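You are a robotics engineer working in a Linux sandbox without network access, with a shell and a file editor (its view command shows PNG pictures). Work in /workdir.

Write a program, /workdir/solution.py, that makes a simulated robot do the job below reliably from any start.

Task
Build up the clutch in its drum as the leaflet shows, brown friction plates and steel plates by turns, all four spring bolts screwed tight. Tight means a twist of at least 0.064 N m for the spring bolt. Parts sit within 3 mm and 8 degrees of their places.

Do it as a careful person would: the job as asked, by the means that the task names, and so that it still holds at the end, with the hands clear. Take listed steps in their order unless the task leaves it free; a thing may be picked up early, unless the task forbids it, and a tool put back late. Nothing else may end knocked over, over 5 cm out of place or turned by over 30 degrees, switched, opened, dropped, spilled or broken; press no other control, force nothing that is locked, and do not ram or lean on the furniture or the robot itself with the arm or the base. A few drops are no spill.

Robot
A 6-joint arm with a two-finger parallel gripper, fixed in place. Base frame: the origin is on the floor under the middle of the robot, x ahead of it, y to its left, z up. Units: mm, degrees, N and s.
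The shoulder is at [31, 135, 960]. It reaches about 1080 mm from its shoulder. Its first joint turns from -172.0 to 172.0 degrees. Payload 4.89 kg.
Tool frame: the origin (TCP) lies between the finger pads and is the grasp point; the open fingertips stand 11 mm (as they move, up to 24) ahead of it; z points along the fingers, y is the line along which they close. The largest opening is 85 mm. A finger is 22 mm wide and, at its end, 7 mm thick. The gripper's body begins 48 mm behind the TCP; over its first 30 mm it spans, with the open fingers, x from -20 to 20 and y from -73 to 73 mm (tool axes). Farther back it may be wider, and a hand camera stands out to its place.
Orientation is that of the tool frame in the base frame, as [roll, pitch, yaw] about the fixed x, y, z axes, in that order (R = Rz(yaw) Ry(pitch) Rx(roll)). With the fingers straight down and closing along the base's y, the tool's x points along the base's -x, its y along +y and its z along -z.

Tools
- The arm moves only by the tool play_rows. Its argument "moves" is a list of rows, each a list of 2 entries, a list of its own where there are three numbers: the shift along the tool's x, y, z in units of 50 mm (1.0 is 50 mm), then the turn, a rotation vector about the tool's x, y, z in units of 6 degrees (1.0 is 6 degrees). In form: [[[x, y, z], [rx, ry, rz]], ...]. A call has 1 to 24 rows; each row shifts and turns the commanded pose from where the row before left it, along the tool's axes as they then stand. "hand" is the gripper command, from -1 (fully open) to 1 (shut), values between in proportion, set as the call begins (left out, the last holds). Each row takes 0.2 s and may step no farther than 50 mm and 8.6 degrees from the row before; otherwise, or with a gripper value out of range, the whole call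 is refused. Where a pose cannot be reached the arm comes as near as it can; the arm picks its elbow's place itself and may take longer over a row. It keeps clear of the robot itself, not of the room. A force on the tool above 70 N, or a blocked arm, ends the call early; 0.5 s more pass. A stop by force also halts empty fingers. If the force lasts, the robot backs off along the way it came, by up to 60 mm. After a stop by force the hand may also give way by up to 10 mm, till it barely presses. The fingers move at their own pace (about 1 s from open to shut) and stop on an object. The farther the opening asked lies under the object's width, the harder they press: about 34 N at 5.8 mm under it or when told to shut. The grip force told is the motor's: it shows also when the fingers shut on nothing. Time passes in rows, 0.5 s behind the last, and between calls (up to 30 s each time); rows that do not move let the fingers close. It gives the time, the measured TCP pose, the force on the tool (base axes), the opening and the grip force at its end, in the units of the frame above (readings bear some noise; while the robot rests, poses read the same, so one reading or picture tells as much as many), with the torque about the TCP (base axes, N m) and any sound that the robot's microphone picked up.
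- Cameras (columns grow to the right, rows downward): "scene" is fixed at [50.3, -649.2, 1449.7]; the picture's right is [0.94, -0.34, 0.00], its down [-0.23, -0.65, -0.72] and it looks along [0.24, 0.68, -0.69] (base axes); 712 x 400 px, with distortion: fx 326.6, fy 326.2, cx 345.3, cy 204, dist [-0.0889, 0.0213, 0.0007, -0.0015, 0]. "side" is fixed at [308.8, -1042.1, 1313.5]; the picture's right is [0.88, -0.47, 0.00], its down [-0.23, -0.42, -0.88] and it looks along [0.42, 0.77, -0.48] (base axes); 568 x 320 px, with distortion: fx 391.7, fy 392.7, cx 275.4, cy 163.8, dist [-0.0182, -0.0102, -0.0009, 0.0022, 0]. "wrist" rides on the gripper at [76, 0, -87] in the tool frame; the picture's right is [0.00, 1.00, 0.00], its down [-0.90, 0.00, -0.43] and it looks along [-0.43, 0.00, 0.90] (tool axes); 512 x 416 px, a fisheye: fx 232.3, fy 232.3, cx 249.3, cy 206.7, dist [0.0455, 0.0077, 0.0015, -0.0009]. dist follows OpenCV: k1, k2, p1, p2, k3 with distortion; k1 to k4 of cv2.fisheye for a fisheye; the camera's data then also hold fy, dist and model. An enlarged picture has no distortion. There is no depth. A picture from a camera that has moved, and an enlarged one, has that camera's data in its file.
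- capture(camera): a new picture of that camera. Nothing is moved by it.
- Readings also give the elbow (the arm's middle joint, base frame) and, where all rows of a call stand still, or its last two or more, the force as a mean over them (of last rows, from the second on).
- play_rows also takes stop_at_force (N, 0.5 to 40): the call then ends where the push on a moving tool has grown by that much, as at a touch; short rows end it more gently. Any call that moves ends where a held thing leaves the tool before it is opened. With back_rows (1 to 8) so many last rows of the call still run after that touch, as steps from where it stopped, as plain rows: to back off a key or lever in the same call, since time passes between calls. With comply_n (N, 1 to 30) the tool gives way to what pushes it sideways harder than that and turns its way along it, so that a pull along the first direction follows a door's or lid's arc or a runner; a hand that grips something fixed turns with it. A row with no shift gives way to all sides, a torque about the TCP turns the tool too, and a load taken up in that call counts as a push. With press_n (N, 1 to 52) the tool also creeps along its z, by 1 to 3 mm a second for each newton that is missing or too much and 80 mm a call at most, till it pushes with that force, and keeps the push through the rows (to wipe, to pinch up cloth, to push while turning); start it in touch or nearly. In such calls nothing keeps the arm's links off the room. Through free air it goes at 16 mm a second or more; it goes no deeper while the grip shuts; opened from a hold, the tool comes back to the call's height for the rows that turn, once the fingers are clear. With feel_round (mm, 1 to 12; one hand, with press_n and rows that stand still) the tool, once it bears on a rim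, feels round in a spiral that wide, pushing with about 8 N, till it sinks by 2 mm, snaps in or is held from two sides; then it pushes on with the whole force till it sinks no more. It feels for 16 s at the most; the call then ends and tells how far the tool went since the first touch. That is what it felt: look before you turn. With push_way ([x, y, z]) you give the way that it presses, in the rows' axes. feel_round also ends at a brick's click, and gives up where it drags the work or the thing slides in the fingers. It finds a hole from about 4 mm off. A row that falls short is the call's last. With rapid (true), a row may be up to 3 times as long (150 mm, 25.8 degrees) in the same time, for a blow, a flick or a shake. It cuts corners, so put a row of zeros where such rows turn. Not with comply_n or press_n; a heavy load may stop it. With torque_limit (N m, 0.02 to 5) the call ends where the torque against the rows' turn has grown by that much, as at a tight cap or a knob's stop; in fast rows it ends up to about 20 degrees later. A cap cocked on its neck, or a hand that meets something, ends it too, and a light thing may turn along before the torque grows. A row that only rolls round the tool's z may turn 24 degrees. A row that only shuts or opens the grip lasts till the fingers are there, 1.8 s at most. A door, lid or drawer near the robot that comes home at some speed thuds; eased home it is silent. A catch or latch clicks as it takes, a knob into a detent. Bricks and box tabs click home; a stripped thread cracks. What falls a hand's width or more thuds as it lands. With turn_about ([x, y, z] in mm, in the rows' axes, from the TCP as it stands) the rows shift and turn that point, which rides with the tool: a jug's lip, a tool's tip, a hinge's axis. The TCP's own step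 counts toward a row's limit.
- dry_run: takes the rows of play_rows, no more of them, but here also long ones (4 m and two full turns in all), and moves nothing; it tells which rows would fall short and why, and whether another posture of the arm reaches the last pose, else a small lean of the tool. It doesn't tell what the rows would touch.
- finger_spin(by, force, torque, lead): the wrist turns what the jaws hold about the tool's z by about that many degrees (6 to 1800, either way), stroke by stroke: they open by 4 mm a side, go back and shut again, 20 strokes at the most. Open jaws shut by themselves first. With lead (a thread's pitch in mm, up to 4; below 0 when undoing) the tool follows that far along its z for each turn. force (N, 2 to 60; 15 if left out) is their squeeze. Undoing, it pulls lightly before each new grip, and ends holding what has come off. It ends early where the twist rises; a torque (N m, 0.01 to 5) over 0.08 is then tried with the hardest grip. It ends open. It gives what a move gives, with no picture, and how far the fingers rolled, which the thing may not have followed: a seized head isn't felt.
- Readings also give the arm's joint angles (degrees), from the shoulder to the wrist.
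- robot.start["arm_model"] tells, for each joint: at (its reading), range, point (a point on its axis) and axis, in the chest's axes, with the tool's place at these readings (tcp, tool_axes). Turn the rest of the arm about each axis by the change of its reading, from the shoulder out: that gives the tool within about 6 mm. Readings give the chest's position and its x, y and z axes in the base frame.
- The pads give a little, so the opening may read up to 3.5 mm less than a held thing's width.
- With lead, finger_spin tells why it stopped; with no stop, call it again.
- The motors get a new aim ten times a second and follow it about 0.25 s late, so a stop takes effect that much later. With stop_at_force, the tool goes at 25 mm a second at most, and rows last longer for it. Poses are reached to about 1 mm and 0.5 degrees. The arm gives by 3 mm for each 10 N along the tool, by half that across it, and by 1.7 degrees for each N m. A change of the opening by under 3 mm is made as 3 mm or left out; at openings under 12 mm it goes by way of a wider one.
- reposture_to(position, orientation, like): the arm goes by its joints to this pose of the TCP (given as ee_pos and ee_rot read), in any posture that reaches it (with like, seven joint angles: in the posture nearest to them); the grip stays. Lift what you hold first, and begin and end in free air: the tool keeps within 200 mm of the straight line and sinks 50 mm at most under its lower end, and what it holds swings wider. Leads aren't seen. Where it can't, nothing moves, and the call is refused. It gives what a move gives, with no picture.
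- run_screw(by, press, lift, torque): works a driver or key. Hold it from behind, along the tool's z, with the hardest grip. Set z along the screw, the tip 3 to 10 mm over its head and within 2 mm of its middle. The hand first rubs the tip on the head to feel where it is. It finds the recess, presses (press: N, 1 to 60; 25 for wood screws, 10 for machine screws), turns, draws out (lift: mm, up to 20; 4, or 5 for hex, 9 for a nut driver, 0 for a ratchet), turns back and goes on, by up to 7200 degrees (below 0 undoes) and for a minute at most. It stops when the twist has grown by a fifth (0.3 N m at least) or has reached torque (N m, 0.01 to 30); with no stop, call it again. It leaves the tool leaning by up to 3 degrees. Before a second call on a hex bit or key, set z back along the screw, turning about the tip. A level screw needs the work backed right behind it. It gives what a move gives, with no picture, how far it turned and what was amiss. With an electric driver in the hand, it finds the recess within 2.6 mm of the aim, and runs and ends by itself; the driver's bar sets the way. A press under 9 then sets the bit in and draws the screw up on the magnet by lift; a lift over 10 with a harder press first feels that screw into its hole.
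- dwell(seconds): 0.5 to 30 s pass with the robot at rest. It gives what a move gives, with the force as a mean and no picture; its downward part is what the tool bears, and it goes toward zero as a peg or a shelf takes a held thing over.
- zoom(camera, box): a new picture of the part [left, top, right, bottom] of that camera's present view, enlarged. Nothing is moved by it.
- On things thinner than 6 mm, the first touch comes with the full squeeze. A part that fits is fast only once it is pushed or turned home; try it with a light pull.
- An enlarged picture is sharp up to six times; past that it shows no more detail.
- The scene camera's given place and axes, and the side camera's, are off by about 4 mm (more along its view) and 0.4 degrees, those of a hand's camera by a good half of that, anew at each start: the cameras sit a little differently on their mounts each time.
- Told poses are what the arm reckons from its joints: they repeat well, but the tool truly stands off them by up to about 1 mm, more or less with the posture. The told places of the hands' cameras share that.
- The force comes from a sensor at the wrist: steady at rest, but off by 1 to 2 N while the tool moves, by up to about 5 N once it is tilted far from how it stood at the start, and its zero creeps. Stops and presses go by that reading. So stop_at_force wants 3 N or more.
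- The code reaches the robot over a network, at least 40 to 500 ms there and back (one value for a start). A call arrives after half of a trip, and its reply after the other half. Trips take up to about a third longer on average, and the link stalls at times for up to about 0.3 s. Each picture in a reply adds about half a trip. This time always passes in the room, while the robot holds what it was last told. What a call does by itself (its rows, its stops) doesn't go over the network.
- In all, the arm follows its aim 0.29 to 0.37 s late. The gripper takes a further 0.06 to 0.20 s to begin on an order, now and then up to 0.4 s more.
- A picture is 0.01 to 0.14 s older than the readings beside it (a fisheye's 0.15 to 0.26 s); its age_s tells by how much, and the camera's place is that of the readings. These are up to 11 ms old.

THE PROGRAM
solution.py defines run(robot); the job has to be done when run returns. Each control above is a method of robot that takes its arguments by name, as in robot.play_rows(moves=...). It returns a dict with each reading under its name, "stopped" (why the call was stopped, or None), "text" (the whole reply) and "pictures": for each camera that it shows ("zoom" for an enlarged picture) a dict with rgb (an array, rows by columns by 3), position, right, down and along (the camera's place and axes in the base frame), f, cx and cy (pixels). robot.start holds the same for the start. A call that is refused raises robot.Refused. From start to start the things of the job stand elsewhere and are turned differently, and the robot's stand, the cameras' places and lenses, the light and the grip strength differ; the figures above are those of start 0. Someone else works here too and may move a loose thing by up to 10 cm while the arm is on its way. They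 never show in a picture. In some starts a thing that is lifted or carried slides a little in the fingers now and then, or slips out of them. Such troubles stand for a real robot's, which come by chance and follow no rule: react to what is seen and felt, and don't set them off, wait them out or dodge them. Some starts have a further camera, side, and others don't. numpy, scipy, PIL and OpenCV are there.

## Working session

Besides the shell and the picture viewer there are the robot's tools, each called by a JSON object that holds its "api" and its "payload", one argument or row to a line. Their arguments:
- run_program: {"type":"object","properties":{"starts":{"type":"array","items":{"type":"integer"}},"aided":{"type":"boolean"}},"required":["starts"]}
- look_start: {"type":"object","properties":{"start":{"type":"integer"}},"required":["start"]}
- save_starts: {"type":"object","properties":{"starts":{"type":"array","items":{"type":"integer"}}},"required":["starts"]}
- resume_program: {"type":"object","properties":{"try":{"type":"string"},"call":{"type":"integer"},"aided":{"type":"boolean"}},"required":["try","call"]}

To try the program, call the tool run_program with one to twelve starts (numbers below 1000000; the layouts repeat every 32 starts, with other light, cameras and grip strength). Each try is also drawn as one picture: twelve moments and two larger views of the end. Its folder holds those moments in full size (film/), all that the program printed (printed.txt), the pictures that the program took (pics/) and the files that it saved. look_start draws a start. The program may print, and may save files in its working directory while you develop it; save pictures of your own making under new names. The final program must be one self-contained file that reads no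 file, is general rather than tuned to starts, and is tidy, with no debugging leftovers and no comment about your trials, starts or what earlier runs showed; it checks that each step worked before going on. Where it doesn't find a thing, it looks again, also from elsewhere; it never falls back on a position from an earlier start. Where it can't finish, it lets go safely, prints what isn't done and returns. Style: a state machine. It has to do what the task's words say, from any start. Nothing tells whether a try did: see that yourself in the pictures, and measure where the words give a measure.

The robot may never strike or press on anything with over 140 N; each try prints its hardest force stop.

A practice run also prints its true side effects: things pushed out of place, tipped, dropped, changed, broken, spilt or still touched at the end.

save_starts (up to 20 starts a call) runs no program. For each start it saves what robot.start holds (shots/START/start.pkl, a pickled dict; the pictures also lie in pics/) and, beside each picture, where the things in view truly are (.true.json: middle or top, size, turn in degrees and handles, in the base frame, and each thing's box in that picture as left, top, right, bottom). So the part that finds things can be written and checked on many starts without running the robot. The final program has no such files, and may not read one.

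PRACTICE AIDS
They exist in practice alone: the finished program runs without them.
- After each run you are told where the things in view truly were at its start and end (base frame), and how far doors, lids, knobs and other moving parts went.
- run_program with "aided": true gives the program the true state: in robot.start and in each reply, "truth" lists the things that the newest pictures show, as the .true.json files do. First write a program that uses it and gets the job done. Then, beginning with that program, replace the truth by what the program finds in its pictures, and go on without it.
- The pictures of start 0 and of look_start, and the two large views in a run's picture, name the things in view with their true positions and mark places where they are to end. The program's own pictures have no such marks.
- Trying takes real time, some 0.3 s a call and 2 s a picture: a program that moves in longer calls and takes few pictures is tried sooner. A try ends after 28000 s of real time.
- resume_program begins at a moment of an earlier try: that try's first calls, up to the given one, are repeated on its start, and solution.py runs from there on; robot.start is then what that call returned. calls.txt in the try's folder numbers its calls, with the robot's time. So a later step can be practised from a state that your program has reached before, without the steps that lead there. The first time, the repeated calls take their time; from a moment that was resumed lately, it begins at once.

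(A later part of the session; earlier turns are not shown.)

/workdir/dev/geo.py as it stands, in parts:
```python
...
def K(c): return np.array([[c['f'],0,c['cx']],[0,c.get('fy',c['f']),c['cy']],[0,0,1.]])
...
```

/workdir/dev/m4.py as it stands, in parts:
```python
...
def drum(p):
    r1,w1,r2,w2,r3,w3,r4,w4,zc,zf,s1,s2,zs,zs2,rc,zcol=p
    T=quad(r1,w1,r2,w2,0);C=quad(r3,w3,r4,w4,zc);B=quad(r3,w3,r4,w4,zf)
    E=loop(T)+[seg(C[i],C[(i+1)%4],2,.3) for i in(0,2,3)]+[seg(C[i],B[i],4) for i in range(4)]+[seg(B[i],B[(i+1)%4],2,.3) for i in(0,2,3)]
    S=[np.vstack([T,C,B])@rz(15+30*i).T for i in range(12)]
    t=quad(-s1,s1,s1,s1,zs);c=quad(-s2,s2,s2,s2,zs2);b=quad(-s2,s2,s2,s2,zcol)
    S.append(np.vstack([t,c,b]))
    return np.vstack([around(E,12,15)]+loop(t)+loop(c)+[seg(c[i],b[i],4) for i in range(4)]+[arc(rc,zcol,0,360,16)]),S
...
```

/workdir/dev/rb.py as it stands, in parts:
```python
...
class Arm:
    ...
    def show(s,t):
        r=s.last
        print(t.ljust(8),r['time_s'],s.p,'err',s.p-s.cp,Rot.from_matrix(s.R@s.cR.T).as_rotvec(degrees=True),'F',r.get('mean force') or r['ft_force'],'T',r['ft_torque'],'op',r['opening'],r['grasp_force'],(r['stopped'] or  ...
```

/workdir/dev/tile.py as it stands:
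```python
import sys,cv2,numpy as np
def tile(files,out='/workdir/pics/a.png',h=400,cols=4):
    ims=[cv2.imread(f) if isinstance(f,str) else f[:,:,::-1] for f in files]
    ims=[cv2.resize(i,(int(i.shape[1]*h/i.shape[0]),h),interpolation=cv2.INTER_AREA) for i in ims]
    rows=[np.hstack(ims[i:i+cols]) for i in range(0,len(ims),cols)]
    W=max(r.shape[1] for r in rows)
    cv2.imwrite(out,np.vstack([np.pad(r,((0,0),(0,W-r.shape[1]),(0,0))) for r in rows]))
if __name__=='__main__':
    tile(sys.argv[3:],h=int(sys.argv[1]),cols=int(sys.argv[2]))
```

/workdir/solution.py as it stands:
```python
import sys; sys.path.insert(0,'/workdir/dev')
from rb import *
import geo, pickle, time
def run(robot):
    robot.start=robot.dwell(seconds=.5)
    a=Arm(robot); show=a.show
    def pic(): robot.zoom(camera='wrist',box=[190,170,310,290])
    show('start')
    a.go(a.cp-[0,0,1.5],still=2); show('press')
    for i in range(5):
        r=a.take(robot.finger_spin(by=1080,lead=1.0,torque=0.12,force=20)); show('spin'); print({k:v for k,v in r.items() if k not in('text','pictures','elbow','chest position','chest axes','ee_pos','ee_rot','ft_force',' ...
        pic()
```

```bash
mkdir -p /workdir/src && cd /workdir/src && cat > a_geometry.py <<'EOF'
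"""Builds up a multi-plate clutch in its drum.

Order of the leaflet: thrust washer, hub, four friction plates and three steel
plates by turns, pressure plate, four springs, four spring bolts.

Every part is found by fitting a model of its edges to pictures of the wrist
camera, is measured again in the hand, and is checked where it was put.
Lengths are in mm and angles in degrees.
"""
import itertools

import cv2
import numpy as np
from scipy.optimize import least_squares
from scipy.spatial import ConvexHull
from scipy.spatial.transform import Rotation

UP = np.array([0.0, 0.0, 1.0])


# ---------------------------------------------------------------- geometry

def unit(v):
    return v / np.maximum(np.linalg.norm(v, axis=-1, keepdims=True), 1e-9)


def turn(vector):
    """Rotation matrix of a rotation vector."""
    return cv2.Rodrigues(np.radians(np.asarray(vector, float)))[0]


def turn_vector(matrix):
    return Rotation.from_matrix(matrix).as_rotvec(degrees=True)


def about_z(angle):
    return turn([0, 0, angle])


def heading(angle):
    return about_z(angle)[:, 0]


def bearing(v):
    return float(np.degrees(np.arctan2(v[1], v[0])))


def wrap(angle, period=360.0):
    return (angle + period / 2) % period - period / 2


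def between(a, b):
    return float(np.degrees(np.arctan2(np.linalg.norm(np.cross(a, b)), a @ b)))


def swing(a, b):
    """The least rotation that takes direction a to direction b."""
    axis = np.cross(a, b)
    if np.linalg.norm(axis) < 1e-9:
        axis = np.cross(a, [1.0, 0.1, 0.0])
    return turn(unit(axis) * between(a, b))


def apart(a, b):
    """Distance as seen from above."""
    return float(np.hypot(a[0] - b[0], a[1] - b[1]))


def at_height(p, z):
    return np.array([p[0], p[1], z], float)


class Pose:
    """A place and an orientation."""

    def __init__(self, p=(0, 0, 0), R=None):
        self.p = np.array(p, float)
        self.R = np.eye(3) if R is None else np.array(R, float)

    def __matmul__(self, other):
        return Pose(self(other.p), self.R @ other.R)

    def __call__(self, points):
        return np.asarray(points, float) @ self.R.T + self.p

    @property
    def inv(self):
        return Pose(-self.p @ self.R, self.R.T)

    @property
    def axis(self):
        return self.R[:, 2]

    @property
    def tilt(self):
        return between(self.axis, UP)

    @property
    def yaw(self):
        return bearing((swing(self.axis, UP) @ self.R)[:, 0])

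    def shifted(self, by):
        return Pose(self.p + by, self.R)

    def raised(self, by):
        return self.shifted(UP * by)

    def varied(self, x):
        """Shifted by x[:3] and turned by x[3:], both in its own axes."""
        return self @ Pose(x[:3], turn(x[3:]))


def level(p, yaw=0.0):
    return Pose(p, about_z(yaw))

EOF
cat > b_shapes.py <<'EOF'

# ------------------------------------------------------- shapes of the parts
# An edge point is a row: place (3), direction (3), shade.  Shade 1 says that
# the face on the left of the direction is the darker one, 0 says nothing.

def arc(r, z, count, start=0.0, end=360.0, centre=(0, 0), shade=0):
    a = np.radians(start + (end - start) * (np.arange(count) + 0.5) / count)
    c, s, one = np.cos(a), np.sin(a), np.ones(count)
    return np.c_[centre[0] + r * c, centre[1] + r * s, z * one, -s, c, 0 * one, shade * one]


def line(a, b, count, shade=0):
    a, b = np.array(a, float), np.array(b, float)
    t = (np.arange(count)[:, None] + 1.0) / (count + 1)
    return np.c_[a + (b - a) * t, np.tile([*unit(b - a), shade], (count, 1))]


def chain(corners, count, closed=False):
    corners = list(corners) + ([corners[0]] if closed else [])
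    return np.vstack([line(a, b, count) for a, b in zip(corners, corners[1:])])


def placed(edges, pose):
    return np.c_[pose(edges[:, :3]), edges[:, 3:6] @ pose.R.T, edges[:, 6]]


def around(count, edges, first=0.0):
    edges = np.vstack(edges)
    return np.vstack([placed(edges, level((0, 0, 0), first + 360 * i / count)) for i in range(count)])


def quad(r1, w1, r2, w2, z):
    return np.array([[r1, -w1, z], [r2, -w2, z], [r2, w2, z], [r1, w1, z]], float)


def square(half, z):
    return quad(-half, half, half, half, z)


def cylinder(r, z0, z1, centre=(0, 0), sides=20):
    return np.vstack([arc(r, z, sides, centre=centre)[:, :3] for z in (z0, z1)])


def copies(count, corners, first=0.0):
    return [np.vstack(corners) @ about_z(first + 360 * i / count).T for i in range(count)]


class Shape:
    """A part's edges, the convex lumps that can hide them, and its round shafts.

    The origin is the middle of its underside.  `period` is the turn after
    which it looks the same, `circle` the radius and height of its outline.
    """

    def __init__(self, name, edges, lumps=(), period=360.0, circle=None, shafts=()):
        self.name, self.period, self.circle, self.shafts = name, period, circle, shafts
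        self.edges = np.vstack(edges)
        self.lumps = list(lumps)
        self.planes = [np.unique(ConvexHull(lump).equations.round(5), axis=0) for lump in self.lumps]

    def hides(self, points, eye):
        """Which points (own axes) this part hides from the eye."""
        hidden = np.zeros(len(points), bool)
        sight = unit(eye - points)
        for planes in self.planes:
            rate = sight @ planes[:, :3].T
            reach = -(points @ planes[:, :3].T + planes[:, 3] + 0.2) / np.where(abs(rate) < 1e-9, 1e-9, rate)
            enter = np.where(rate < 0, reach, 0).max(1)
            hidden |= enter < np.where(rate >= 0, reach, np.inf).min(1)
        return hidden

    def seen_from(self, eye):
        """The edge points, shaft outlines included, that show from the eye (own axes)."""
        edges = [self.edges]
        for r, z0, z1, centre, count in self.shafts:
            to_eye = eye[:2] - np.array(centre)
            spread = np.degrees(np.arccos(min(1.0, r / max(np.hypot(*to_eye), 1e-6))))
            for side in (-1, 1):
                foot = r * heading(bearing(to_eye) + side * spread) + [*centre, 0]
                edges.append(line(foot + UP * z0, foot + UP * z1, count))
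        edges = np.vstack(edges)
        return edges[~self.hides(edges[:, :3], eye)]


DRUM_FLOOR, DRUM_TOP, SHAFT_TOP = 40.0, 73.1, 62.0
HUB_FLANGE, HUB_WALL_TOP, POST_TOP = 4.0, 22.9, 51.0
POST_CIRCLE, POST_RADIUS, KNOB_RADIUS, KNOB_TOP = 26.0, 5.9, 10.4, 21.0
POSTS = [POST_CIRCLE * heading(45 + 90 * i) for i in range(4)]
SPRING_RADIUS, SPRING_LENGTH = 9.5, 22.0
SHANK, FLANGE_TOP, BOLT_LENGTH, FLANGE_RADIUS, HEAD_WIDTH = 12.0, 14.5, 24.0, 10.5, 12.0
THICKNESS = {'washer': 2.0, 'hub': HUB_FLANGE, 'friction plate': 3.5, 'steel plate': 2.0, 'pressure plate': 4.0}
BOARD, RAIL = 9.0, 17.0


def drum_shape():
    top = quad(59.2, 6.0, 64.2, 7.55, DRUM_TOP)
    neck, foot = (quad(57.25, 8.56, 63.45, 10.3, z) for z in (DRUM_TOP - 3, DRUM_FLOOR))
    finger = [chain(top[[2, 3, 0, 1]], 2), line(neck[3], neck[0], 2), line(foot[3], foot[0], 2)]
    finger += [line(a, b, 2) for a, b in zip(neck, foot)]
    finger += [line((64.2, 7.55 * s, DRUM_TOP), (64.8, 0, DRUM_TOP), 1) for s in (-1, 1)]
    shaft = [square(3.6, SHAFT_TOP), square(6, SHAFT_TOP - 3.6), square(6, DRUM_FLOOR)]
    edges = [around(12, finger, 15), chain(shaft[0], 2, True), chain(shaft[1], 3, True)]
    lumps = copies(12, [top, neck, foot], 15) + [np.vstack(shaft)]
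    return Shape('drum', edges, lumps, 90, (64.5, DRUM_TOP))


def hub_shape():
    top = quad(39.4, 3.7, 42.1, 3.7, HUB_WALL_TOP)
    neck, foot = (quad(38.9, 6.2, 42.9, 7.4, z) for z in (HUB_WALL_TOP - 3, HUB_FLANGE))
    spline = [chain(top, 1), line(neck[1], foot[1], 1), line(neck[2], foot[2], 1), arc(39.4, HUB_WALL_TOP, 1, 10, 20)]
    edges = [arc(55, HUB_FLANGE, 48), arc(34.7, HUB_WALL_TOP, 36), arc(12.5, 16, 12), around(12, spline, 15),
             chain(square(6.25, 16), 3, True)]
    edges += [arc(3.1, POST_TOP - 1.1, 8, centre=post) for post in POSTS]
    wall = [arc(r, z, 2, -15, 45)[:, :3] for r in (35.4, 39.8) for z in (HUB_FLANGE, HUB_WALL_TOP)]
    lumps = copies(12, [top, neck, foot], 15) + copies(12, wall)
    lumps += [cylinder(POST_RADIUS, HUB_FLANGE, POST_TOP - 1.3, post, 10) for post in POSTS]
    shafts = [(POST_RADIUS, 28, POST_TOP, post[:2], 4) for post in POSTS]
    return Shape('hub', edges, lumps, 90, (55, HUB_FLANGE), shafts)


def friction_shape():
    z = THICKNESS['friction plate']
    pad = [arc(54.3, z, 2, 1.5, 13.5, shade=1), arc(45.3, z, 2, 1.5, 13.5, shade=-1)]
    groove = [line((45.3, 0.65 * s, z), (54.3, 0.65 * s, z), 1, s) for s in (-1, 1)]
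    tab = chain(quad(56, 5.9, 63.6, 5.9, z - 1), 2)
    return Shape('friction plate', [around(24, pad + groove), around(12, [tab])], (), 30, (54.6, z))


def steel_shape():
    z = THICKNESS['steel plate']
    tooth = quad(40.4, 3.5, 44.3, 3.5, z)
    sector = [arc(55, z, 5, 0, 30), arc(44.45, z, 3, 7, 23), line(tooth[0], tooth[3], 3),
              line(tooth[0], tooth[1], 2), line(tooth[3], tooth[2], 2)]
    return Shape('steel plate', [around(12, sector)], (), 30, (55, z))


def pressure_shape():
    z = THICKNESS['pressure plate']
    edges = [arc(55, z, 60), arc(8.5, KNOB_TOP, 16, shade=1), arc(4.95, KNOB_TOP, 12, shade=-1)]
    edges += [arc(6.5, z, 16, centre=post) for post in POSTS]
    lumps = [cylinder(KNOB_RADIUS, z, KNOB_TOP - 0.5), cylinder(55, 0, z, sides=36)]
    return Shape('pressure plate', edges, lumps, 90, (55, z), [(KNOB_RADIUS, z, KNOB_TOP, (0, 0), 4)])


def washer_shape():
    z = THICKNESS['washer']
    return Shape('washer', [arc(18.9, z, 40), arc(9, z, 24)], (), 1, (19, z))


DRUM, HUB, WASHER = drum_shape(), hub_shape(), washer_shape()
FRICTION, STEEL, PRESSURE = friction_shape(), steel_shape(), pressure_shape()

EOF
cat > c_arm.py <<'EOF'

# ------------------------------------------------------------------ the arm

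HAND_DOWN = np.diag([-1.0, 1.0, -1.0])
STILL = [[0, 0, 0], [0, 0, 0]]
FULL_OPENING = 85.0


def tip_lead(opening):
    """How far the fingertips stand ahead of the TCP; they swing on a parallel link."""
    return float(np.sqrt(57.5 ** 2 - (opening / 2 - 5.7) ** 2)) - 33.0


def hand_down(yaw, back=UP):
    """Tool axes with the wrist towards `back`; at yaw 0 the camera is on the robot's side."""
    return swing(UP, back) @ about_z(yaw) @ HAND_DOWN


def box(x, y, z):
    return np.array(list(itertools.product(x, y, z)), float)


def hand_lumps(opening):
    """The gripper as convex lumps, in the tool's axes."""
    y, tip = opening / 2, tip_lead(opening)
    pad = np.vstack([box((-11, 11), (y, y + 7), (tip,)), box((-11, 11), (y, y + 10), (tip - 38,))])
    knuckle = np.vstack([box((-15, 15), (y, y + 14), (tip - 36,)), box((-20, 20), (y, y + 31), (tip - 47,)),
                         box((-20, 20), (5, min(73, y + 44)), (-85,))])
    return [pad, pad * [1, -1, 1], knuckle, knuckle * [1, -1, 1], box((-37, 37), (-42, 42), (-58, -150))]


class Arm:
    """Moves the tool, keeps track of the commanded pose and knows the arm's reach."""

    def __init__(self, robot):
        self.robot = robot
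        self.reading = robot.start
        self.aim = self.pose
        self.asked = FULL_OPENING
        model = robot.start['arm_model']
        points = np.array(model['point']) + robot.start['chest position']
        pitch, wrist_axis = np.array(model['axis'][1]), np.array(model['axis'][5])
        tcp = np.array(model['tcp']) + robot.start['chest position']
        span = lambda a, b: np.linalg.norm(np.cross(points[a] - points[b], pitch))
        self.shoulder = at_height(points[0], points[1][2])
        self.side_offset = (tcp - points[0]) @ pitch
        self.stretch = span(3, 1) + span(4, 3)
        self.wrist_link = abs((points[6] - points[5]) @ wrist_axis)
        self.tool_length = (tcp - points[5]) @ self.pose.axis

    @property
    def pose(self):
        return Pose(self.reading['ee_pos'], Rotation.from_euler('xyz', self.reading['ee_rot'], degrees=True).as_matrix())

    @property
    def opening(self):
        return self.reading['opening']

    @property
    def force(self):
        return np.array(self.reading.get('mean force', self.reading['ft_force']))

    def outward(self, p):
        """Bearing of a place as seen from the arm's first axis."""
        return bearing(p - self.shoulder)

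    def posture(self, pose):
        """Reach to spare, the last joint's angle and the two wrist points for a tool pose."""
        wrist = pose.p - self.tool_length * pose.axis
        radius = max(apart(wrist, self.shoulder), self.side_offset + 1)
        pitch = heading(self.outward(wrist) - np.degrees(np.arcsin(self.side_offset / radius)) + 90)
        link = unit(np.cross(pose.axis, pitch))
        forearm_end = wrist - self.wrist_link * link
        spare = self.stretch - np.linalg.norm(forearm_end - self.side_offset * pitch - self.shoulder)
        roll = bearing([-pose.R[:, 0] @ link, pose.R[:, 1] @ link])
        return spare, roll, (wrist, forearm_end, forearm_end - self.side_offset * pitch)

    def reaches(self, pose, spare=4.0):
        left, roll, _ = self.posture(pose)
        return left >= spare and abs(roll) < 160

    def drawn_in(self, pose, spare=6.0):
        """The pose, brought towards the robot as far as needed to be in reach."""
        for _ in range(8):
            short = spare - self.posture(pose)[0]
            if short <= 0:
                break
            pose = pose.shifted(-(short + 0.2) * heading(self.outward(pose.p)))
        return pose

    def line_to(self, start, goal, step):
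        """Poses along a straight way; the hand never rolls through its joint's stop."""
        def split(pose):
            lean = swing(UP, -pose.axis)
            out = self.outward(pose.p)
            return turn_vector(lean), out + wrap(bearing((lean.T @ pose.R @ HAND_DOWN)[:, 0]) - out)
        (lean0, yaw0), (lean1, yaw1) = split(start), split(goal)
        rotation = np.hypot(np.linalg.norm(lean1 - lean0), yaw1 - yaw0)
        count = int(np.ceil(max(np.linalg.norm(goal.p - start.p) / step, rotation / 7.5, 1e-6)))
        return [Pose(start.p + (goal.p - start.p) * t, turn(lean0 + (lean1 - lean0) * t) @ about_z(yaw0 + (yaw1 - yaw0) * t) @ HAND_DOWN)
                for t in np.arange(1, count + 1) / count]

    def move(self, *goals, step=45.0, settle=0, **options):
        """Goes through the goals in straight lines; returns why it stopped early, if it did."""
        way = [self.aim]
        for goal in goals:
            way += self.line_to(way[-1], goal, step)
        way += [way[-1]] * settle
        while len(way) > 1:
            part, way = way[:25], way[min(24, len(way) - 1):]
            steps = [a.inv @ b for a, b in zip(part, part[1:])]
            rows = [[(s.p / 50).round(5).tolist(), (turn_vector(s.R) / 6).round(5).tolist()] for s in steps]
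            self.reading = self.robot.play_rows(moves=rows, **options)
            self.aim = part[-1]
            if self.reading['stopped']:
                self.aim = self.nearest_on(part)
                return self.reading['stopped']
        return None

    def nearest_on(self, way):
        """The pose on a way that the tool got to."""
        now = self.pose
        fine = [pose for a, b in zip(way, way[1:]) for pose in [a] + self.line_to(a, b, 0.25)]
        return min(fine, key=lambda pose: np.linalg.norm(pose.p - now.p) + np.linalg.norm(pose.R - now.R) * 40)

    def rest(self):
        """Lets the arm settle and takes its pose as the commanded one."""
        self.reading = self.robot.play_rows(moves=[STILL] * 2)
        self.aim = self.pose

    def set_hand(self, opening):
        self.asked = float(np.clip(opening, 0, FULL_OPENING))
        self.reading = self.robot.play_rows(moves=[STILL], hand=1 - 2 * self.asked / FULL_OPENING)

EOF
cat > d_vision.py <<'EOF'

# ------------------------------------------------------------------- seeing

def camera_pose(picture):
    axes = Rotation.from_matrix(np.array([picture['right'], picture['down'], picture['along']]).T)
    return Pose(picture['position'], axes.as_matrix())


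class Camera:
    """The wrist camera.  `error` is its true pose relative to the told one."""

    def __init__(self, arm):
        self.arm = arm
        picture = arm.robot.start['pictures']['wrist']
        self.lens = {key: picture[key] for key in ('f', 'cx', 'cy', 'dist')}
        self.size = np.array(picture['rgb'].shape[1::-1])
        self.mount = arm.pose.inv @ camera_pose(picture)
        self.error = Pose()
        self.grey = np.ones(3)

    def look(self, centre, radius):
        """An enlarged picture that shows a ball round the centre."""
        middle = (self.arm.pose @ self.mount).inv(centre)
        rim = middle + arc(radius, 0, 16)[:, :3] @ swing(UP, unit(middle)).T
        off = np.arctan2(np.hypot(rim[:, 0], rim[:, 1]), rim[:, 2])
        off = off * (1 + sum(k * off ** (2 * i + 2) for i, k in enumerate(self.lens['dist'])))
        pixels = unit(rim[:, :2]) * off[:, None] * self.lens['f'] + [self.lens['cx'], self.lens['cy']]
        low = np.clip(pixels.min(0), 0, self.size - 40)
        high = np.clip(pixels.max(0), low + 30, self.size)
        reply = self.arm.robot.zoom(camera='wrist', box=[int(v) for v in (*low, *high)])
        return View(reply['pictures']['zoom'], self, self.arm.opening)


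class View:
    """One enlarged picture and the place that it was taken from."""

    def __init__(self, picture, camera, opening):
        self.camera = camera
        self.told = camera_pose(picture)
        self.tool = self.told @ camera.mount.inv
        self.f, self.middle = picture['f'], np.array([picture['cx'], picture['cy']])
        self.image = cv2.GaussianBlur(picture['rgb'].astype(np.float32), (0, 0), 0.8)
        self.clear = (cv2.blur(self.image.max(2), (9, 9)) > 6).astype(np.uint8)
        self.clear[:3] = self.clear[-3:] = self.clear[:, :3] = self.clear[:, -3:] = 0
        for lump in hand_lumps(opening):
            front = self.eye.inv(self.tool(lump * [1, 1, 1]))
            front[:, 2] = np.maximum(front[:, 2], 8)
            outline = cv2.convexHull(self.pixels(self.eye(front)).round().astype(np.int32))
            cv2.fillConvexPoly(self.clear, outline, 0)
        self.clear = cv2.erode(self.clear, np.ones((7, 7), np.uint8))
        self.fields = {}

    @property
    def eye(self):
        return self.told @ self.camera.error

    def pixels(self, points, eye=None):
        q = (eye or self.eye).inv(points)
        return self.f * q[..., :2] / np.maximum(q[..., 2:], 1.0) + self.middle

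    def rays(self, pixels):
        pixels = np.asarray(pixels, float)
        return unit(np.concatenate([(pixels - self.middle) / self.f, np.ones_like(pixels[..., :1])], -1)) @ self.eye.R.T

    def on_plane(self, pixels, z):
        rays = self.rays(pixels)
        return self.eye.p + rays * (z - self.eye.p[2]) / np.minimum(rays[..., 2:], -1e-3)

    def grain(self, p):
        """Size of a pixel at a place."""
        return max(self.eye.inv(p)[2], 1.0) / self.f

    @staticmethod
    def sample(image, pixels, smooth=True):
        pixels = np.asarray(pixels, np.float32)
        flat = pixels.reshape(-1, pixels.shape[-2], 2)
        values = cv2.remap(image, flat, None, cv2.INTER_LINEAR if smooth else cv2.INTER_NEAREST)
        return values.reshape(pixels.shape[:-1] + image.shape[2:])

    def shows(self, points):
        return self.sample(self.clear, self.pixels(np.atleast_2d(points)), False) > 0

    def from_above(self, centre, half, grain):
        """The picture laid on the level plane through the centre: image, clear mask, places."""
        steps = np.arange(-half, half + grain / 2, grain)
        places = centre + np.stack([*np.meshgrid(steps, steps), np.zeros((len(steps),) * 2)], -1)
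        pixels = self.pixels(places)
        blur = 0.45 * grain / self.grain(centre)
        image = cv2.GaussianBlur(self.image, (0, 0), blur) if blur > 0.6 else self.image
        return self.sample(image, pixels), self.sample(self.clear, pixels, False), places

    def field(self, blur):
        if blur not in self.fields:
            self.fields[blur] = edge_field(self.image, self.clear, blur)
        return self.fields[blur]

    def agreement(self, places, directions, blur):
        """How well edges of the picture run along the given ones, from -1 to 1 for each."""
        pixels = self.pixels(places)
        along = unit(self.pixels(places + directions) - pixels)
        field = self.sample(self.field(blur), pixels)
        return -field[..., 0] * (along[..., 0] ** 2 - along[..., 1] ** 2) - field[..., 1] * 2 * along[..., 0] * along[..., 1]

    def match(self, edges, reach, eye=None):
        """For each edge point the picture's edge within reach: pixel, normal, found."""
        pixels = self.pixels(edges[:, :3], eye)
        along = unit(self.pixels(edges[:, :3] + 0.2 * edges[:, 3:6], eye) - pixels)
        normal = np.c_[along[:, 1], -along[:, 0]]
        offsets = np.arange(-reach - 1, reach + 1.01, 0.5)
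        track = pixels[:, None] + normal[:, None] * offsets[:, None]
        before, middle, after = (self.sample(self.image, track + k * along[:, None]) for k in (-1.5, 0, 1.5))
        profile = (before + middle + after) / 3
        change = profile[:, 2:] - profile[:, :-2]
        slope = np.linalg.norm(change, axis=2)
        lengthwise = np.linalg.norm(after - before, axis=2)[:, 2:-2] / 3
        inner = slope[:, 1:-1]
        peaks = (inner >= slope[:, :-2]) & (inner >= slope[:, 2:]) & (inner > 4) & (lengthwise < 0.6 * inner)
        peaks &= edges[:, 6:] * change[:, 1:-1].sum(2) <= 0
        merit = peaks * np.sqrt(inner) * np.exp(-(offsets[2:-2] / reach) ** 2)
        rows, best = np.arange(len(edges)), merit.argmax(1)
        a, b, c = (slope[rows, best + k] for k in range(3))
        offset = offsets[best + 2] + 0.25 * (a - c) / np.minimum(a - 2 * b + c, -1e-6)
        return pixels + normal * offset[:, None], normal, merit.max(1) > 0


def edge_field(image, clear, blur):
    """Edge direction (as a doubled angle) times a strength that levels off at 1."""
    image = cv2.GaussianBlur(image, (0, 0), blur)
    gx, gy = (cv2.Sobel(image, -1, *order, scale=np.hypot(blur, 1) / 8) for order in ((1, 0), (0, 1)))
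    xx, yy, xy = (gx * gx).sum(2), (gy * gy).sum(2), (gx * gy).sum(2)
    return np.dstack([xx - yy, 2 * xy]) * (clear / (xx + yy + 40))[..., None].astype(np.float32)


def visible_edges(shape, pose, view, behind=()):
    """A part's edge points (own axes) that neither the hand nor the parts in `behind` hide."""
    edges = shape.seen_from(pose.inv(view.eye.p))
    points = pose(edges[:, :3])
    shown = view.shows(points)
    for other, place in behind:
        shown &= ~other.hides(place.inv(points), place.inv(view.eye.p))
    return edges[shown]


def solve(residuals, x, spread, scale):
    """One robust Gauss-Newton step; x is expected to lie within `spread` of zero."""
    r = residuals(x)
    slopes = np.stack([(residuals(x + 1e-3 * e) - r) / 1e-3 for e in np.eye(len(x))], 1)
    prior, step = 1 / np.square(spread), np.zeros(len(x))
    for _ in range(6):
        weights = 1 / (1 + ((r + slopes @ step) / scale) ** 2) ** 2
        step = -np.linalg.solve(slopes.T @ (slopes * weights[:, None]) + np.diag(prior), slopes.T @ (weights * r) + prior * x)
    return x + step


def reaches_for(view, p, slack):
    """Ever shorter search lengths, in pixels, for a guess that is `slack` mm off."""
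    first = max(slack / view.grain(p), 2.5)
    return np.geomspace(first, 2.0, 3 + int(first > 4) + 2 * int(first > 8)).tolist() + [2.0]


def fit(shape, guess, views, spread, slack=2.0, behind=()):
    """Fits a part's pose; returns it with the share of its visible edges that were found."""
    x = np.zeros(6)
    edges = [visible_edges(shape, guess, view, behind) for view in views]
    seen = [(view, e) for view, e in zip(views, edges) if len(e)]
    if sum(len(e) for e in edges) < 0.12 * len(shape.edges):
        return guess, 0.0
    for reach in reaches_for(views[0], guess.p, slack):
        matches = [view.match(placed(e, guess.varied(x)), reach) for view, e in seen]

        def residuals(x):
            pose = guess.varied(x)
            return np.concatenate([((view.pixels(pose(e[:, :3])) - pixels) * normal).sum(1)[found]
                                   for (view, e), (pixels, normal, found) in zip(seen, matches)])
        x = solve(residuals, x, spread, max(0.7, reach / 3))
    return guess.varied(x), float((abs(residuals(x)) < 1.0).sum() / sum(len(e) for e in edges))


def best_turn(shape, pose, views, behind=()):
    """The pose, turned about its axis to where the part's edges agree best with the pictures."""
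    angles = np.arange(0, shape.period, 1.5 if shape.period <= 30 else 2.5)
    turns = np.array([pose.R @ about_z(a) for a in angles])
    scores = 0
    for view in views:
        edges = shape.edges
        places = np.einsum('aij,nj->ani', turns, edges[:, :3]) + pose.p
        scores = scores + view.agreement(places, np.einsum('aij,nj->ani', turns, edges[:, 3:6]), 1.5).sum(1)
    return Pose(pose.p, turns[np.argmax(scores)])


def circles(view, centre, half, radius, count):
    """Middles of the level circles of that radius that show best round the centre."""
    grain = float(np.clip(radius / 25, 0.6, 2.0))
    image, clear, places = view.from_above(centre, half + radius, grain)
    field = edge_field(image, cv2.erode(clear, np.ones((5, 5), np.uint8)), 1.0)
    size = int(radius / grain) + 3
    x, y = np.meshgrid(*[np.arange(-size, size + 1.0)] * 2)
    ring = np.exp(-(np.hypot(x, y) - radius / grain) ** 2)
    double = 2 * np.arctan2(y, x)
    score = sum(cv2.filter2D(field[..., i], -1, (ring * wave(double) / ring.sum()).astype(np.float32), borderType=cv2.BORDER_CONSTANT)
                for i, wave in enumerate((np.cos, np.sin)))
    found = []
    while len(found) < count and score.max() > 0.2:
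        row, column = np.unravel_index(score.argmax(), score.shape)
        found.append(places[row, column])
        cv2.circle(score, (int(column), int(row)), int(0.3 * radius / grain), 0, -1)
    return found

EOF
cat > /workdir/dev/build.sh <<'EOF'
#!/bin/bash
# builds main.py (the program) and solution.py (the program plus an optional development trailer)
cd /workdir
cat src/[a-z]_*.py > dev/main.py
cp dev/main.py solution.py
[ -n "$1" ] && cat dev/$1 >> solution.py
python3 -c "import ast;ast.parse(open('/workdir/solution.py').read())"
EOF
chmod +x /workdir/dev/build.sh
cat > /workdir/dev/t_survey.py <<'EOF'

def run(robot):
    import pickle
    arm=Arm(robot); cam=Camera(arm)
    print(arm.shoulder,arm.side_offset,arm.stretch,arm.wrist_link,arm.tool_length, arm.posture(arm.pose)[:2], robot.start['joint angles'])
    truth={t['name']:t for t in robot.start['truth']}
    z=1050
    for az in (30,5,-20,-45,-70):
        p=at_height(arm.shoulder+620*heading(az),z)
        goal=Pose(p,hand_down(az,turn(-15*heading(az+90))@UP))
        r=arm.move(goal,settle=3)
        print(r,arm.posture(arm.pose)[:2],arm.reading['joint angles'])
        cam.look(at_height(arm.shoulder+720*heading(az),750),260)
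    w=truth['bronze thrust washer']; K=level(w['centre'],w['yaw']+90)
    for dx,dy in ((20,60),(20,-100),(170,-100),(170,60)):
        c=at_height(K([dx,dy,0]),755); az=arm.outward(c)
        for yaw in (-70,70):
            arm.move(arm.drawn_in(Pose(at_height(c,905),hand_down(az+yaw))),settle=3)
            cam.look(c,125)
EOF
/workdir/dev/build.sh t_survey.py
```

```text
(no output)
```

{"api": "run_program", "payload": {
  "starts": [1,2,3,4,5,9],
  "aided": true
}}

```text
start 1: the program ran to its end; ended at 56 s after 26 calls; force stops 0; side effects: none; picture: runs/010_start1/film.png
truly, at the start (base frame, mm): bronze thrust washer middle [610.0, -236.0, 758.0], turned -90.0 degrees; clutch hub middle [602.0, -144.0, 765.0], turned 179.0 degrees; brown friction plate middle [674.0, 188.0, 759.0], turned -79.0 degrees; steel plate middle [822.0, -456.0, 758.0], turned -66.0 degrees; brown friction plate middle [703.0, 41.0, 759.0], turned -69.0 degrees; steel plate middle [867.0, -599.0, 758.0], turned -52.0 degrees; brown friction plate middle [831.0, 219.0, 759.0], turned -59.0 degrees; steel plate middle [714.0, -646.0, 758.0], turned -38.0 degrees; brown friction plate middle [860.0, 72.0, 759.0], turned -49.0 degrees; pressure plate middle [687.0, -502.0, 767.0], turned 6.0 degrees; blue clutch spring middle [777.0, -134.0, 759.0], turned 126.0 degrees; blue clutch spring middle [731.0, -279.0, 755.0], turned 88.0 degrees; blue clutch spring middle [754.0, -318.0, 751.0], turned 46.0 degrees; blue clutch spring middle [655.0, -326.0, 760.0], turned -90.0 degrees; spring bolt middle [689.0, -205.0, 752.0], turned -180.0 degrees; spring bolt middle [655.0, -281.0, 765.0], turned -90.0 degrees
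truly, at the end (base frame, mm): bronze thrust washer middle [610.0, -236.0, 758.0], turned -90.0 degrees; clutch hub middle [602.0, -144.0, 765.0], turned 179.0 degrees; brown friction plate middle [674.0, 188.0, 759.0], turned -79.0 degrees; steel plate middle [822.0, -456.0, 758.0], turned -66.0 degrees; brown friction plate middle [703.0, 41.0, 759.0], turned -69.0 degrees; steel plate middle [867.0, -599.0, 758.0], turned -52.0 degrees; brown friction plate middle [831.0, 219.0, 759.0], turned -59.0 degrees; steel plate middle [714.0, -646.0, 758.0], turned -38.0 degrees; brown friction plate middle [860.0, 72.0, 759.0], turned -49.0 degrees; pressure plate middle [687.0, -502.0, 767.0], turned 6.0 degrees; blue clutch spring middle [777.0, -134.0, 759.0], turned 126.0 degrees; blue clutch spring middle [731.0, -279.0, 755.0], turned 88.0 degrees; blue clutch spring middle [754.0, -318.0, 751.0], turned 46.0 degrees; blue clutch spring middle [655.0, -326.0, 760.0], turned -90.0 degrees; spring bolt middle [689.0, -205.0, 752.0], turned -180.0 degrees; spring bolt middle [655.0, -281.0, 765.0], turned -90.0 degrees
[ 5.99e+01 -3.00e-01  9.60e+02] 134.104 816.9365791693833 100.01092000000001 242.06691935248787 (np.float64(340.26748923864267), 17.049407869828087) [16.9, -4.7, 0.0, 108.8, 104.1, 90.0, 17.0]
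None (np.float64(282.3784473059702), -13.514790142337006) [16.1, 9.6, 0.0, 98.4, 122.6, 86.5, -13.5]
None (np.float64(282.8074855610354), -13.598788133636505) [-9.0, 9.5, 0.0, 98.5, 122.7, 86.5, -13.6]
None (np.float64(280.8466019854151), -13.512601522422166) [-34.0, 9.7, 0.0, 98.1, 122.2, 86.3, -13.5]
None (np.float64(280.5107505485812), -13.40411090440011) [-58.9, 9.8, 0.0, 98.0, 122.1, 86.5, -13.4]
None (np.float64(281.16030054225314), -13.622890303867253) [-84.1, 9.8, 0.0, 98.1, 122.4, 86.2, -13.6]

start 2: the program ran to its end; ended at 60 s after 26 calls; force stops 0; side effects: none; picture: runs/010_start2/film.png
truly, at the start (base frame, mm): bronze thrust washer middle [599.0, -120.0, 758.0], turned -85.0 degrees; clutch hub middle [653.0, 6.0, 765.0], turned -80.0 degrees; brown friction plate middle [684.0, 341.0, 759.0], turned -88.0 degrees; steel plate middle [835.0, -300.0, 758.0], turned -78.0 degrees; brown friction plate middle [689.0, 191.0, 759.0], turned -78.0 degrees; steel plate middle [848.0, -449.0, 758.0], turned -64.0 degrees; brown friction plate middle [844.0, 346.0, 759.0], turned -68.0 degrees; steel plate middle [688.0, -463.0, 758.0], turned -50.0 degrees; brown friction plate middle [849.0, 196.0, 759.0], turned -58.0 degrees; pressure plate middle [768.0, -328.0, 767.0], turned 148.0 degrees; blue clutch spring middle [688.0, -113.0, 760.0], turned -85.0 degrees; blue clutch spring middle [741.0, -133.0, 759.0], turned 139.0 degrees; blue clutch spring middle [822.0, -173.0, 749.0], turned 10.0 degrees; blue clutch spring middle [651.0, -206.0, 760.0], turned -85.0 degrees; spring bolt middle [644.0, -116.0, 765.0], turned -85.0 degrees; spring bolt middle [647.0, -161.0, 765.0], turned -85.0 degrees
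truly, at the end (base frame, mm): bronze thrust washer middle [599.0, -120.0, 758.0], turned -85.0 degrees; clutch hub middle [653.0, 6.0, 765.0], turned -80.0 degrees; brown friction plate middle [684.0, 341.0, 759.0], turned -88.0 degrees; steel plate middle [835.0, -300.0, 758.0], turned -78.0 degrees; brown friction plate middle [689.0, 191.0, 759.0], turned -78.0 degrees; steel plate middle [848.0, -449.0, 758.0], turned -64.0 degrees; brown friction plate middle [844.0, 346.0, 759.0], turned -68.0 degrees; steel plate middle [688.0, -463.0, 758.0], turned -50.0 degrees; brown friction plate middle [849.0, 196.0, 759.0], turned -58.0 degrees; pressure plate middle [768.0, -328.0, 767.0], turned 148.0 degrees; blue clutch spring middle [688.0, -113.0, 760.0], turned -85.0 degrees; blue clutch spring middle [741.0, -133.0, 759.0], turned 139.0 degrees; blue clutch spring middle [822.0, -173.0, 749.0], turned 10.0 degrees; blue clutch spring middle [651.0, -206.0, 760.0], turned -85.0 degrees; spring bolt middle [644.0, -116.0, 765.0], turned -85.0 degrees; spring bolt middle [647.0, -161.0, 765.0], turned -85.0 degrees
[6.000e+01 1.000e-01 9.601e+02] 134.07077999999998 817.0301452742834 100.04865999999997 242.1723699193314 (np.float64(332.42406628669363), 9.245585833045226) [9.2, 2.5, 0.0, 107.3, 109.9, 90.0, 9.2]
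None (np.float64(281.27683531047126), -13.476122711089085) [16.1, 9.7, 0.0, 98.1, 122.3, 86.3, -13.5]
None (np.float64(281.5300093464168), -13.527620798094164) [-8.9, 9.7, 0.0, 98.1, 122.3, 86.5, -13.5]
None (np.float64(280.9159419110516), -13.748027746624187) [-34.0, 9.7, 0.0, 98.1, 122.1, 86.2, -13.7]
None (np.float64(282.16791012747535), -13.410039753343545) [-58.9, 9.6, 0.0, 98.3, 122.6, 86.4, -13.4]
None (np.float64(282.3637768034706), -13.398043958228373) [-83.8, 9.6, 0.0, 98.4, 122.7, 86.5, -13.3]

start 3: the program ran to its end; ended at 62 s after 26 calls; force stops 0; side effects: none; picture: runs/010_start3/film.png
truly, at the start (base frame, mm): bronze thrust washer middle [656.0, -89.0, 758.0], turned -89.0 degrees; clutch hub middle [700.0, 13.0, 765.0], turned -90.0 degrees; brown friction plate middle [743.0, 357.0, 759.0], turned -93.0 degrees; steel plate middle [861.0, -306.0, 758.0], turned -76.0 degrees; brown friction plate middle [735.0, 207.0, 759.0], turned -83.0 degrees; steel plate middle [879.0, -455.0, 758.0], turned -62.0 degrees; brown friction plate middle [903.0, 349.0, 759.0], turned -73.0 degrees; steel plate middle [720.0, -474.0, 758.0], turned -48.0 degrees; brown friction plate middle [895.0, 199.0, 759.0], turned -63.0 degrees; pressure plate middle [790.0, -333.0, 767.0], turned -154.0 degrees; blue clutch spring middle [769.0, -4.0, 749.0], turned 87.0 degrees; blue clutch spring middle [747.0, -132.0, 760.0], turned -89.0 degrees; blue clutch spring middle [866.0, -182.0, 751.0], turned 119.0 degrees; blue clutch spring middle [661.0, -156.0, 760.0], turned -54.0 degrees; spring bolt middle [728.0, -73.0, 761.0], turned -169.0 degrees; spring bolt middle [702.0, -133.0, 765.0], turned -89.0 degrees
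truly, at the end (base frame, mm): bronze thrust washer middle [656.0, -89.0, 758.0], turned -89.0 degrees; clutch hub middle [700.0, 13.0, 765.0], turned -90.0 degrees; brown friction plate middle [743.0, 357.0, 759.0], turned -93.0 degrees; steel plate middle [861.0, -306.0, 758.0], turned -76.0 degrees; brown friction plate middle [735.0, 207.0, 759.0], turned -83.0 degrees; steel plate middle [879.0, -455.0, 758.0], turned -62.0 degrees; brown friction plate middle [903.0, 349.0, 759.0], turned -73.0 degrees; steel plate middle [720.0, -474.0, 758.0], turned -48.0 degrees; brown friction plate middle [895.0, 199.0, 759.0], turned -63.0 degrees; pressure plate middle [790.0, -333.0, 767.0], turned -154.0 degrees; blue clutch spring middle [769.0, -4.0, 749.0], turned 87.0 degrees; blue clutch spring middle [747.0, -132.0, 760.0], turned -89.0 degrees; blue clutch spring middle [866.0, -182.0, 751.0], turned 119.0 degrees; blue clutch spring middle [661.0, -156.0, 760.0], turned -54.0 degrees; spring bolt middle [728.0, -73.0, 761.0], turned -169.0 degrees; spring bolt middle [702.0, -133.0, 765.0], turned -89.0 degrees
[ 59.8   0.  960. ] 133.88136 816.922654470616 99.93529999999998 242.11412495381856 (np.float64(339.4077785273635), -40.73478048677019) [-40.8, -16.6, 0.0, 108.7, 92.1, 90.0, -40.8]
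None (np.float64(282.23215886498906), -13.532797875138222) [16.1, 9.6, 0.0, 98.4, 122.6, 86.4, -13.5]
None (np.float64(282.3181182881789), -13.501565246524528) [-9.0, 9.5, 0.0, 98.4, 122.6, 86.3, -13.5]
None (np.float64(282.3921594848365), -13.597911671142848) [-34.0, 9.5, 0.0, 98.4, 122.5, 86.3, -13.7]
None (np.float64(280.9238321810094), -13.55062484488543) [-59.0, 9.8, 0.0, 98.1, 122.1, 86.2, -13.6]
None (np.float64(282.5579021909299), -13.788539196609486) [-84.0, 9.6, 0.0, 98.4, 122.7, 86.3, -13.8]

start 4: the program ran to its end; ended at 64 s after 27 calls; force stops 0; side effects: none; picture: runs/010_start4/film.png
truly, at the start (base frame, mm): bronze thrust washer middle [547.0, -245.0, 758.0], turned -135.0 degrees; clutch hub middle [656.0, -205.0, 765.0], turned -134.0 degrees; brown friction plate middle [895.0, -1.0, 759.0], turned -138.0 degrees; steel plate middle [541.0, -583.0, 758.0], turned -133.0 degrees; brown friction plate middle [784.0, -101.0, 759.0], turned -128.0 degrees; steel plate middle [425.0, -678.0, 758.0], turned -119.0 degrees; brown friction plate middle [1002.0, -120.0, 759.0], turned -118.0 degrees; steel plate middle [323.0, -555.0, 758.0], turned -105.0 degrees; brown friction plate middle [891.0, -220.0, 759.0], turned -108.0 degrees; pressure plate middle [405.0, -474.0, 767.0], turned 1.0 degrees; blue clutch spring middle [611.0, -308.0, 760.0], turned -135.0 degrees; blue clutch spring middle [618.0, -383.0, 759.0], turned -177.0 degrees; blue clutch spring middle [666.0, -449.0, 759.0], turned -29.0 degrees; blue clutch spring middle [515.0, -340.0, 760.0], turned -135.0 degrees; spring bolt middle [579.0, -276.0, 765.0], turned -135.0 degrees; spring bolt middle [547.0, -308.0, 765.0], turned -135.0 degrees
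truly, at the end (base frame, mm): bronze thrust washer middle [547.0, -245.0, 758.0], turned -135.0 degrees; clutch hub middle [656.0, -205.0, 765.0], turned -134.0 degrees; brown friction plate middle [895.0, -1.0, 759.0], turned -138.0 degrees; steel plate middle [541.0, -583.0, 758.0], turned -133.0 degrees; brown friction plate middle [784.0, -101.0, 759.0], turned -128.0 degrees; steel plate middle [425.0, -678.0, 758.0], turned -119.0 degrees; brown friction plate middle [1002.0, -120.0, 759.0], turned -118.0 degrees; steel plate middle [323.0, -555.0, 758.0], turned -105.0 degrees; brown friction plate middle [891.0, -220.0, 759.0], turned -108.0 degrees; pressure plate middle [405.0, -474.0, 767.0], turned 1.0 degrees; blue clutch spring middle [611.0, -308.0, 760.0], turned -135.0 degrees; blue clutch spring middle [618.0, -383.0, 759.0], turned -177.0 degrees; blue clutch spring middle [666.0, -449.0, 759.0], turned -29.0 degrees; blue clutch spring middle [515.0, -340.0, 760.0], turned -135.0 degrees; spring bolt middle [579.0, -276.0, 765.0], turned -135.0 degrees; spring bolt middle [547.0, -308.0, 765.0], turned -135.0 degrees
[5.990e+01 1.000e-01 9.602e+02] 133.86498000000003 816.9312818596158 99.97696000000002 242.0 (np.float64(216.41602777710466), -86.05720118648597) [-86.1, 12.8, 0.0, 85.5, 98.4, 90.0, -86.0]
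None (np.float64(281.605076907539), -13.241126026832537) [16.1, 9.7, 0.0, 98.2, 122.5, 86.5, -13.2]
None (np.float64(281.5788384681382), -13.330339424349097) [-8.9, 9.7, 0.0, 98.2, 122.4, 86.5, -13.3]
None (np.float64(281.36213986890675), -13.622885684077517) [-33.9, 9.7, 0.0, 98.2, 122.3, 86.7, -13.6]
None (np.float64(282.8095183470167), -13.316773810449819) [-59.0, 9.5, 0.0, 98.5, 122.6, 86.5, -13.3]
None (np.float64(282.19995177574344), -13.615400444666419) [-84.0, 9.6, 0.0, 98.4, 122.5, 86.5, -13.6]

start 5: the program ran to its end; ended at 61 s after 26 calls; force stops 0; side effects: none; picture: runs/010_start5/film.png
truly, at the start (base frame, mm): bronze thrust washer middle [710.0, -186.0, 758.0], turned -90.0 degrees; clutch hub middle [752.0, -82.0, 765.0], turned -93.0 degrees; brown friction plate middle [764.0, 239.0, 759.0], turned -95.0 degrees; steel plate middle [968.0, -469.0, 758.0], turned -102.0 degrees; brown friction plate middle [750.0, 89.0, 759.0], turned -85.0 degrees; steel plate middle [918.0, -610.0, 758.0], turned -88.0 degrees; brown friction plate middle [923.0, 224.0, 759.0], turned -75.0 degrees; steel plate middle [767.0, -557.0, 758.0], turned -74.0 degrees; brown friction plate middle [910.0, 75.0, 759.0], turned -65.0 degrees; pressure plate middle [779.0, -507.0, 769.0], turned -12.0 degrees; blue clutch spring middle [800.0, -186.0, 760.0], turned -90.0 degrees; blue clutch spring middle [831.0, -240.0, 760.0], turned 128.0 degrees; blue clutch spring middle [861.0, -294.0, 751.0], turned -71.0 degrees; blue clutch spring middle [755.0, -276.0, 760.0], turned -90.0 degrees; spring bolt middle [755.0, -186.0, 765.0], turned -90.0 degrees; spring bolt middle [755.0, -231.0, 765.0], turned -90.0 degrees
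truly, at the end (base frame, mm): bronze thrust washer middle [710.0, -186.0, 758.0], turned -90.0 degrees; clutch hub middle [752.0, -82.0, 765.0], turned -93.0 degrees; brown friction plate middle [764.0, 239.0, 759.0], turned -95.0 degrees; steel plate middle [968.0, -469.0, 758.0], turned -102.0 degrees; brown friction plate middle [750.0, 89.0, 759.0], turned -85.0 degrees; steel plate middle [918.0, -610.0, 758.0], turned -88.0 degrees; brown friction plate middle [923.0, 224.0, 759.0], turned -75.0 degrees; steel plate middle [767.0, -557.0, 758.0], turned -74.0 degrees; brown friction plate middle [910.0, 75.0, 759.0], turned -65.0 degrees; pressure plate middle [779.0, -507.0, 769.0], turned -12.0 degrees; blue clutch spring middle [800.0, -186.0, 760.0], turned -90.0 degrees; blue clutch spring middle [831.0, -240.0, 760.0], turned 128.0 degrees; blue clutch spring middle [861.0, -294.0, 751.0], turned -71.0 degrees; blue clutch spring middle [755.0, -276.0, 760.0], turned -90.0 degrees; spring bolt middle [755.0, -186.0, 765.0], turned -90.0 degrees; spring bolt middle [755.0, -231.0, 765.0], turned -90.0 degrees
[ 5.980e+01 -1.000e-01  9.601e+02] 134.07223 817.036154965605 100.03796 242.0999999999999 (np.float64(269.2082525575664), -8.208375447491177) [-8.2, 12.2, 0.0, 95.9, 108.1, 90.0, -8.2]
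None (np.float64(282.70572743008097), -13.46260882125448) [16.1, 9.5, 0.0, 98.5, 122.7, 86.3, -13.5]
None (np.float64(281.4594106947809), -13.580301203450816) [-8.9, 9.6, 0.0, 98.2, 122.3, 86.5, -13.5]
None (np.float64(282.2803646528562), -13.570925185069054) [-34.0, 9.6, 0.0, 98.3, 122.4, 86.3, -13.6]
None (np.float64(282.59837770415754), -13.77572236466859) [-59.0, 9.6, 0.0, 98.4, 122.6, 86.3, -13.7]
None (np.float64(281.4793823946834), -13.4087653275069) [-84.0, 9.7, 0.0, 98.2, 122.4, 86.5, -13.5]

start 9: the program ran to its end; ended at 69 s after 26 calls; force stops 0; side effects: none; picture: runs/010_start9/film.png
truly, at the start (base frame, mm): bronze thrust washer middle [560.0, 114.0, 758.0], turned -90.0 degrees; clutch hub middle [592.0, 218.0, 765.0], turned -94.0 degrees; brown friction plate middle [658.0, 553.0, 759.0], turned -89.0 degrees; steel plate middle [799.0, -128.0, 758.0], turned -90.0 degrees; brown friction plate middle [662.0, 403.0, 759.0], turned -79.0 degrees; steel plate middle [781.0, -277.0, 758.0], turned -76.0 degrees; brown friction plate middle [818.0, 557.0, 759.0], turned -69.0 degrees; steel plate middle [623.0, -258.0, 758.0], turned -62.0 degrees; brown friction plate middle [822.0, 407.0, 759.0], turned -59.0 degrees; pressure plate middle [639.0, -161.0, 769.0], turned -11.0 degrees; blue clutch spring middle [666.0, 177.0, 749.0], turned -91.0 degrees; blue clutch spring middle [650.0, 69.0, 760.0], turned -90.0 degrees; blue clutch spring middle [797.0, 28.0, 749.0], turned 9.0 degrees; blue clutch spring middle [605.0, 24.0, 760.0], turned -90.0 degrees; spring bolt middle [605.0, 114.0, 765.0], turned -90.0 degrees; spring bolt middle [605.0, 69.0, 765.0], turned -90.0 degrees
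truly, at the end (base frame, mm): bronze thrust washer middle [560.0, 114.0, 758.0], turned -90.0 degrees; clutch hub middle [592.0, 218.0, 765.0], turned -94.0 degrees; brown friction plate middle [658.0, 553.0, 759.0], turned -89.0 degrees; steel plate middle [799.0, -128.0, 758.0], turned -90.0 degrees; brown friction plate middle [662.0, 403.0, 759.0], turned -79.0 degrees; steel plate middle [781.0, -277.0, 758.0], turned -76.0 degrees; brown friction plate middle [818.0, 557.0, 759.0], turned -69.0 degrees; steel plate middle [623.0, -258.0, 758.0], turned -62.0 degrees; brown friction plate middle [822.0, 407.0, 759.0], turned -59.0 degrees; pressure plate middle [639.0, -161.0, 769.0], turned -11.0 degrees; blue clutch spring middle [666.0, 177.0, 749.0], turned -91.0 degrees; blue clutch spring middle [650.0, 69.0, 760.0], turned -90.0 degrees; blue clutch spring middle [797.0, 28.0, 749.0], turned 9.0 degrees; blue clutch spring middle [605.0, 24.0, 760.0], turned -90.0 degrees; spring bolt middle [605.0, 114.0, 765.0], turned -90.0 degrees; spring bolt middle [605.0, 69.0, 765.0], turned -90.0 degrees
[5.99e+01 1.00e-01 9.60e+02] 134.3629 816.9742002484644 99.96765000000002 242.00014286194317 (np.float64(313.4017957860293), -21.216953259322246) [-21.2, 0.4, 0.0, 104.0, 104.4, 89.9, -21.2]
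None (np.float64(282.21912781507046), -13.376850839997134) [16.2, 9.6, 0.0, 98.3, 122.5, 86.7, -13.3]
None (np.float64(281.20344867063545), -13.374233544100814) [-8.8, 9.6, 0.0, 98.1, 122.2, 86.8, -13.3]
None (np.float64(281.80961922779625), -13.754083739552714) [-34.0, 9.5, 0.0, 98.3, 122.3, 86.4, -13.7]
None (np.float64(281.72779837189944), -13.779144503411004) [-58.9, 9.7, 0.0, 98.2, 122.5, 86.6, -13.7]
None (np.float64(281.7356860530872), -13.542590921549683) [-84.0, 9.7, 0.0, 98.2, 122.3, 86.5, -13.6]
```

```bash
cd /workdir; ls runs | tail -6; R=$(ls -d runs/*start3 | tail -1); python3 dev/tile.py 380 5 $(ls $R/pics/*zoom.png)
```

```text
010_start1
010_start2
010_start3
010_start4
010_start5
010_start9
```

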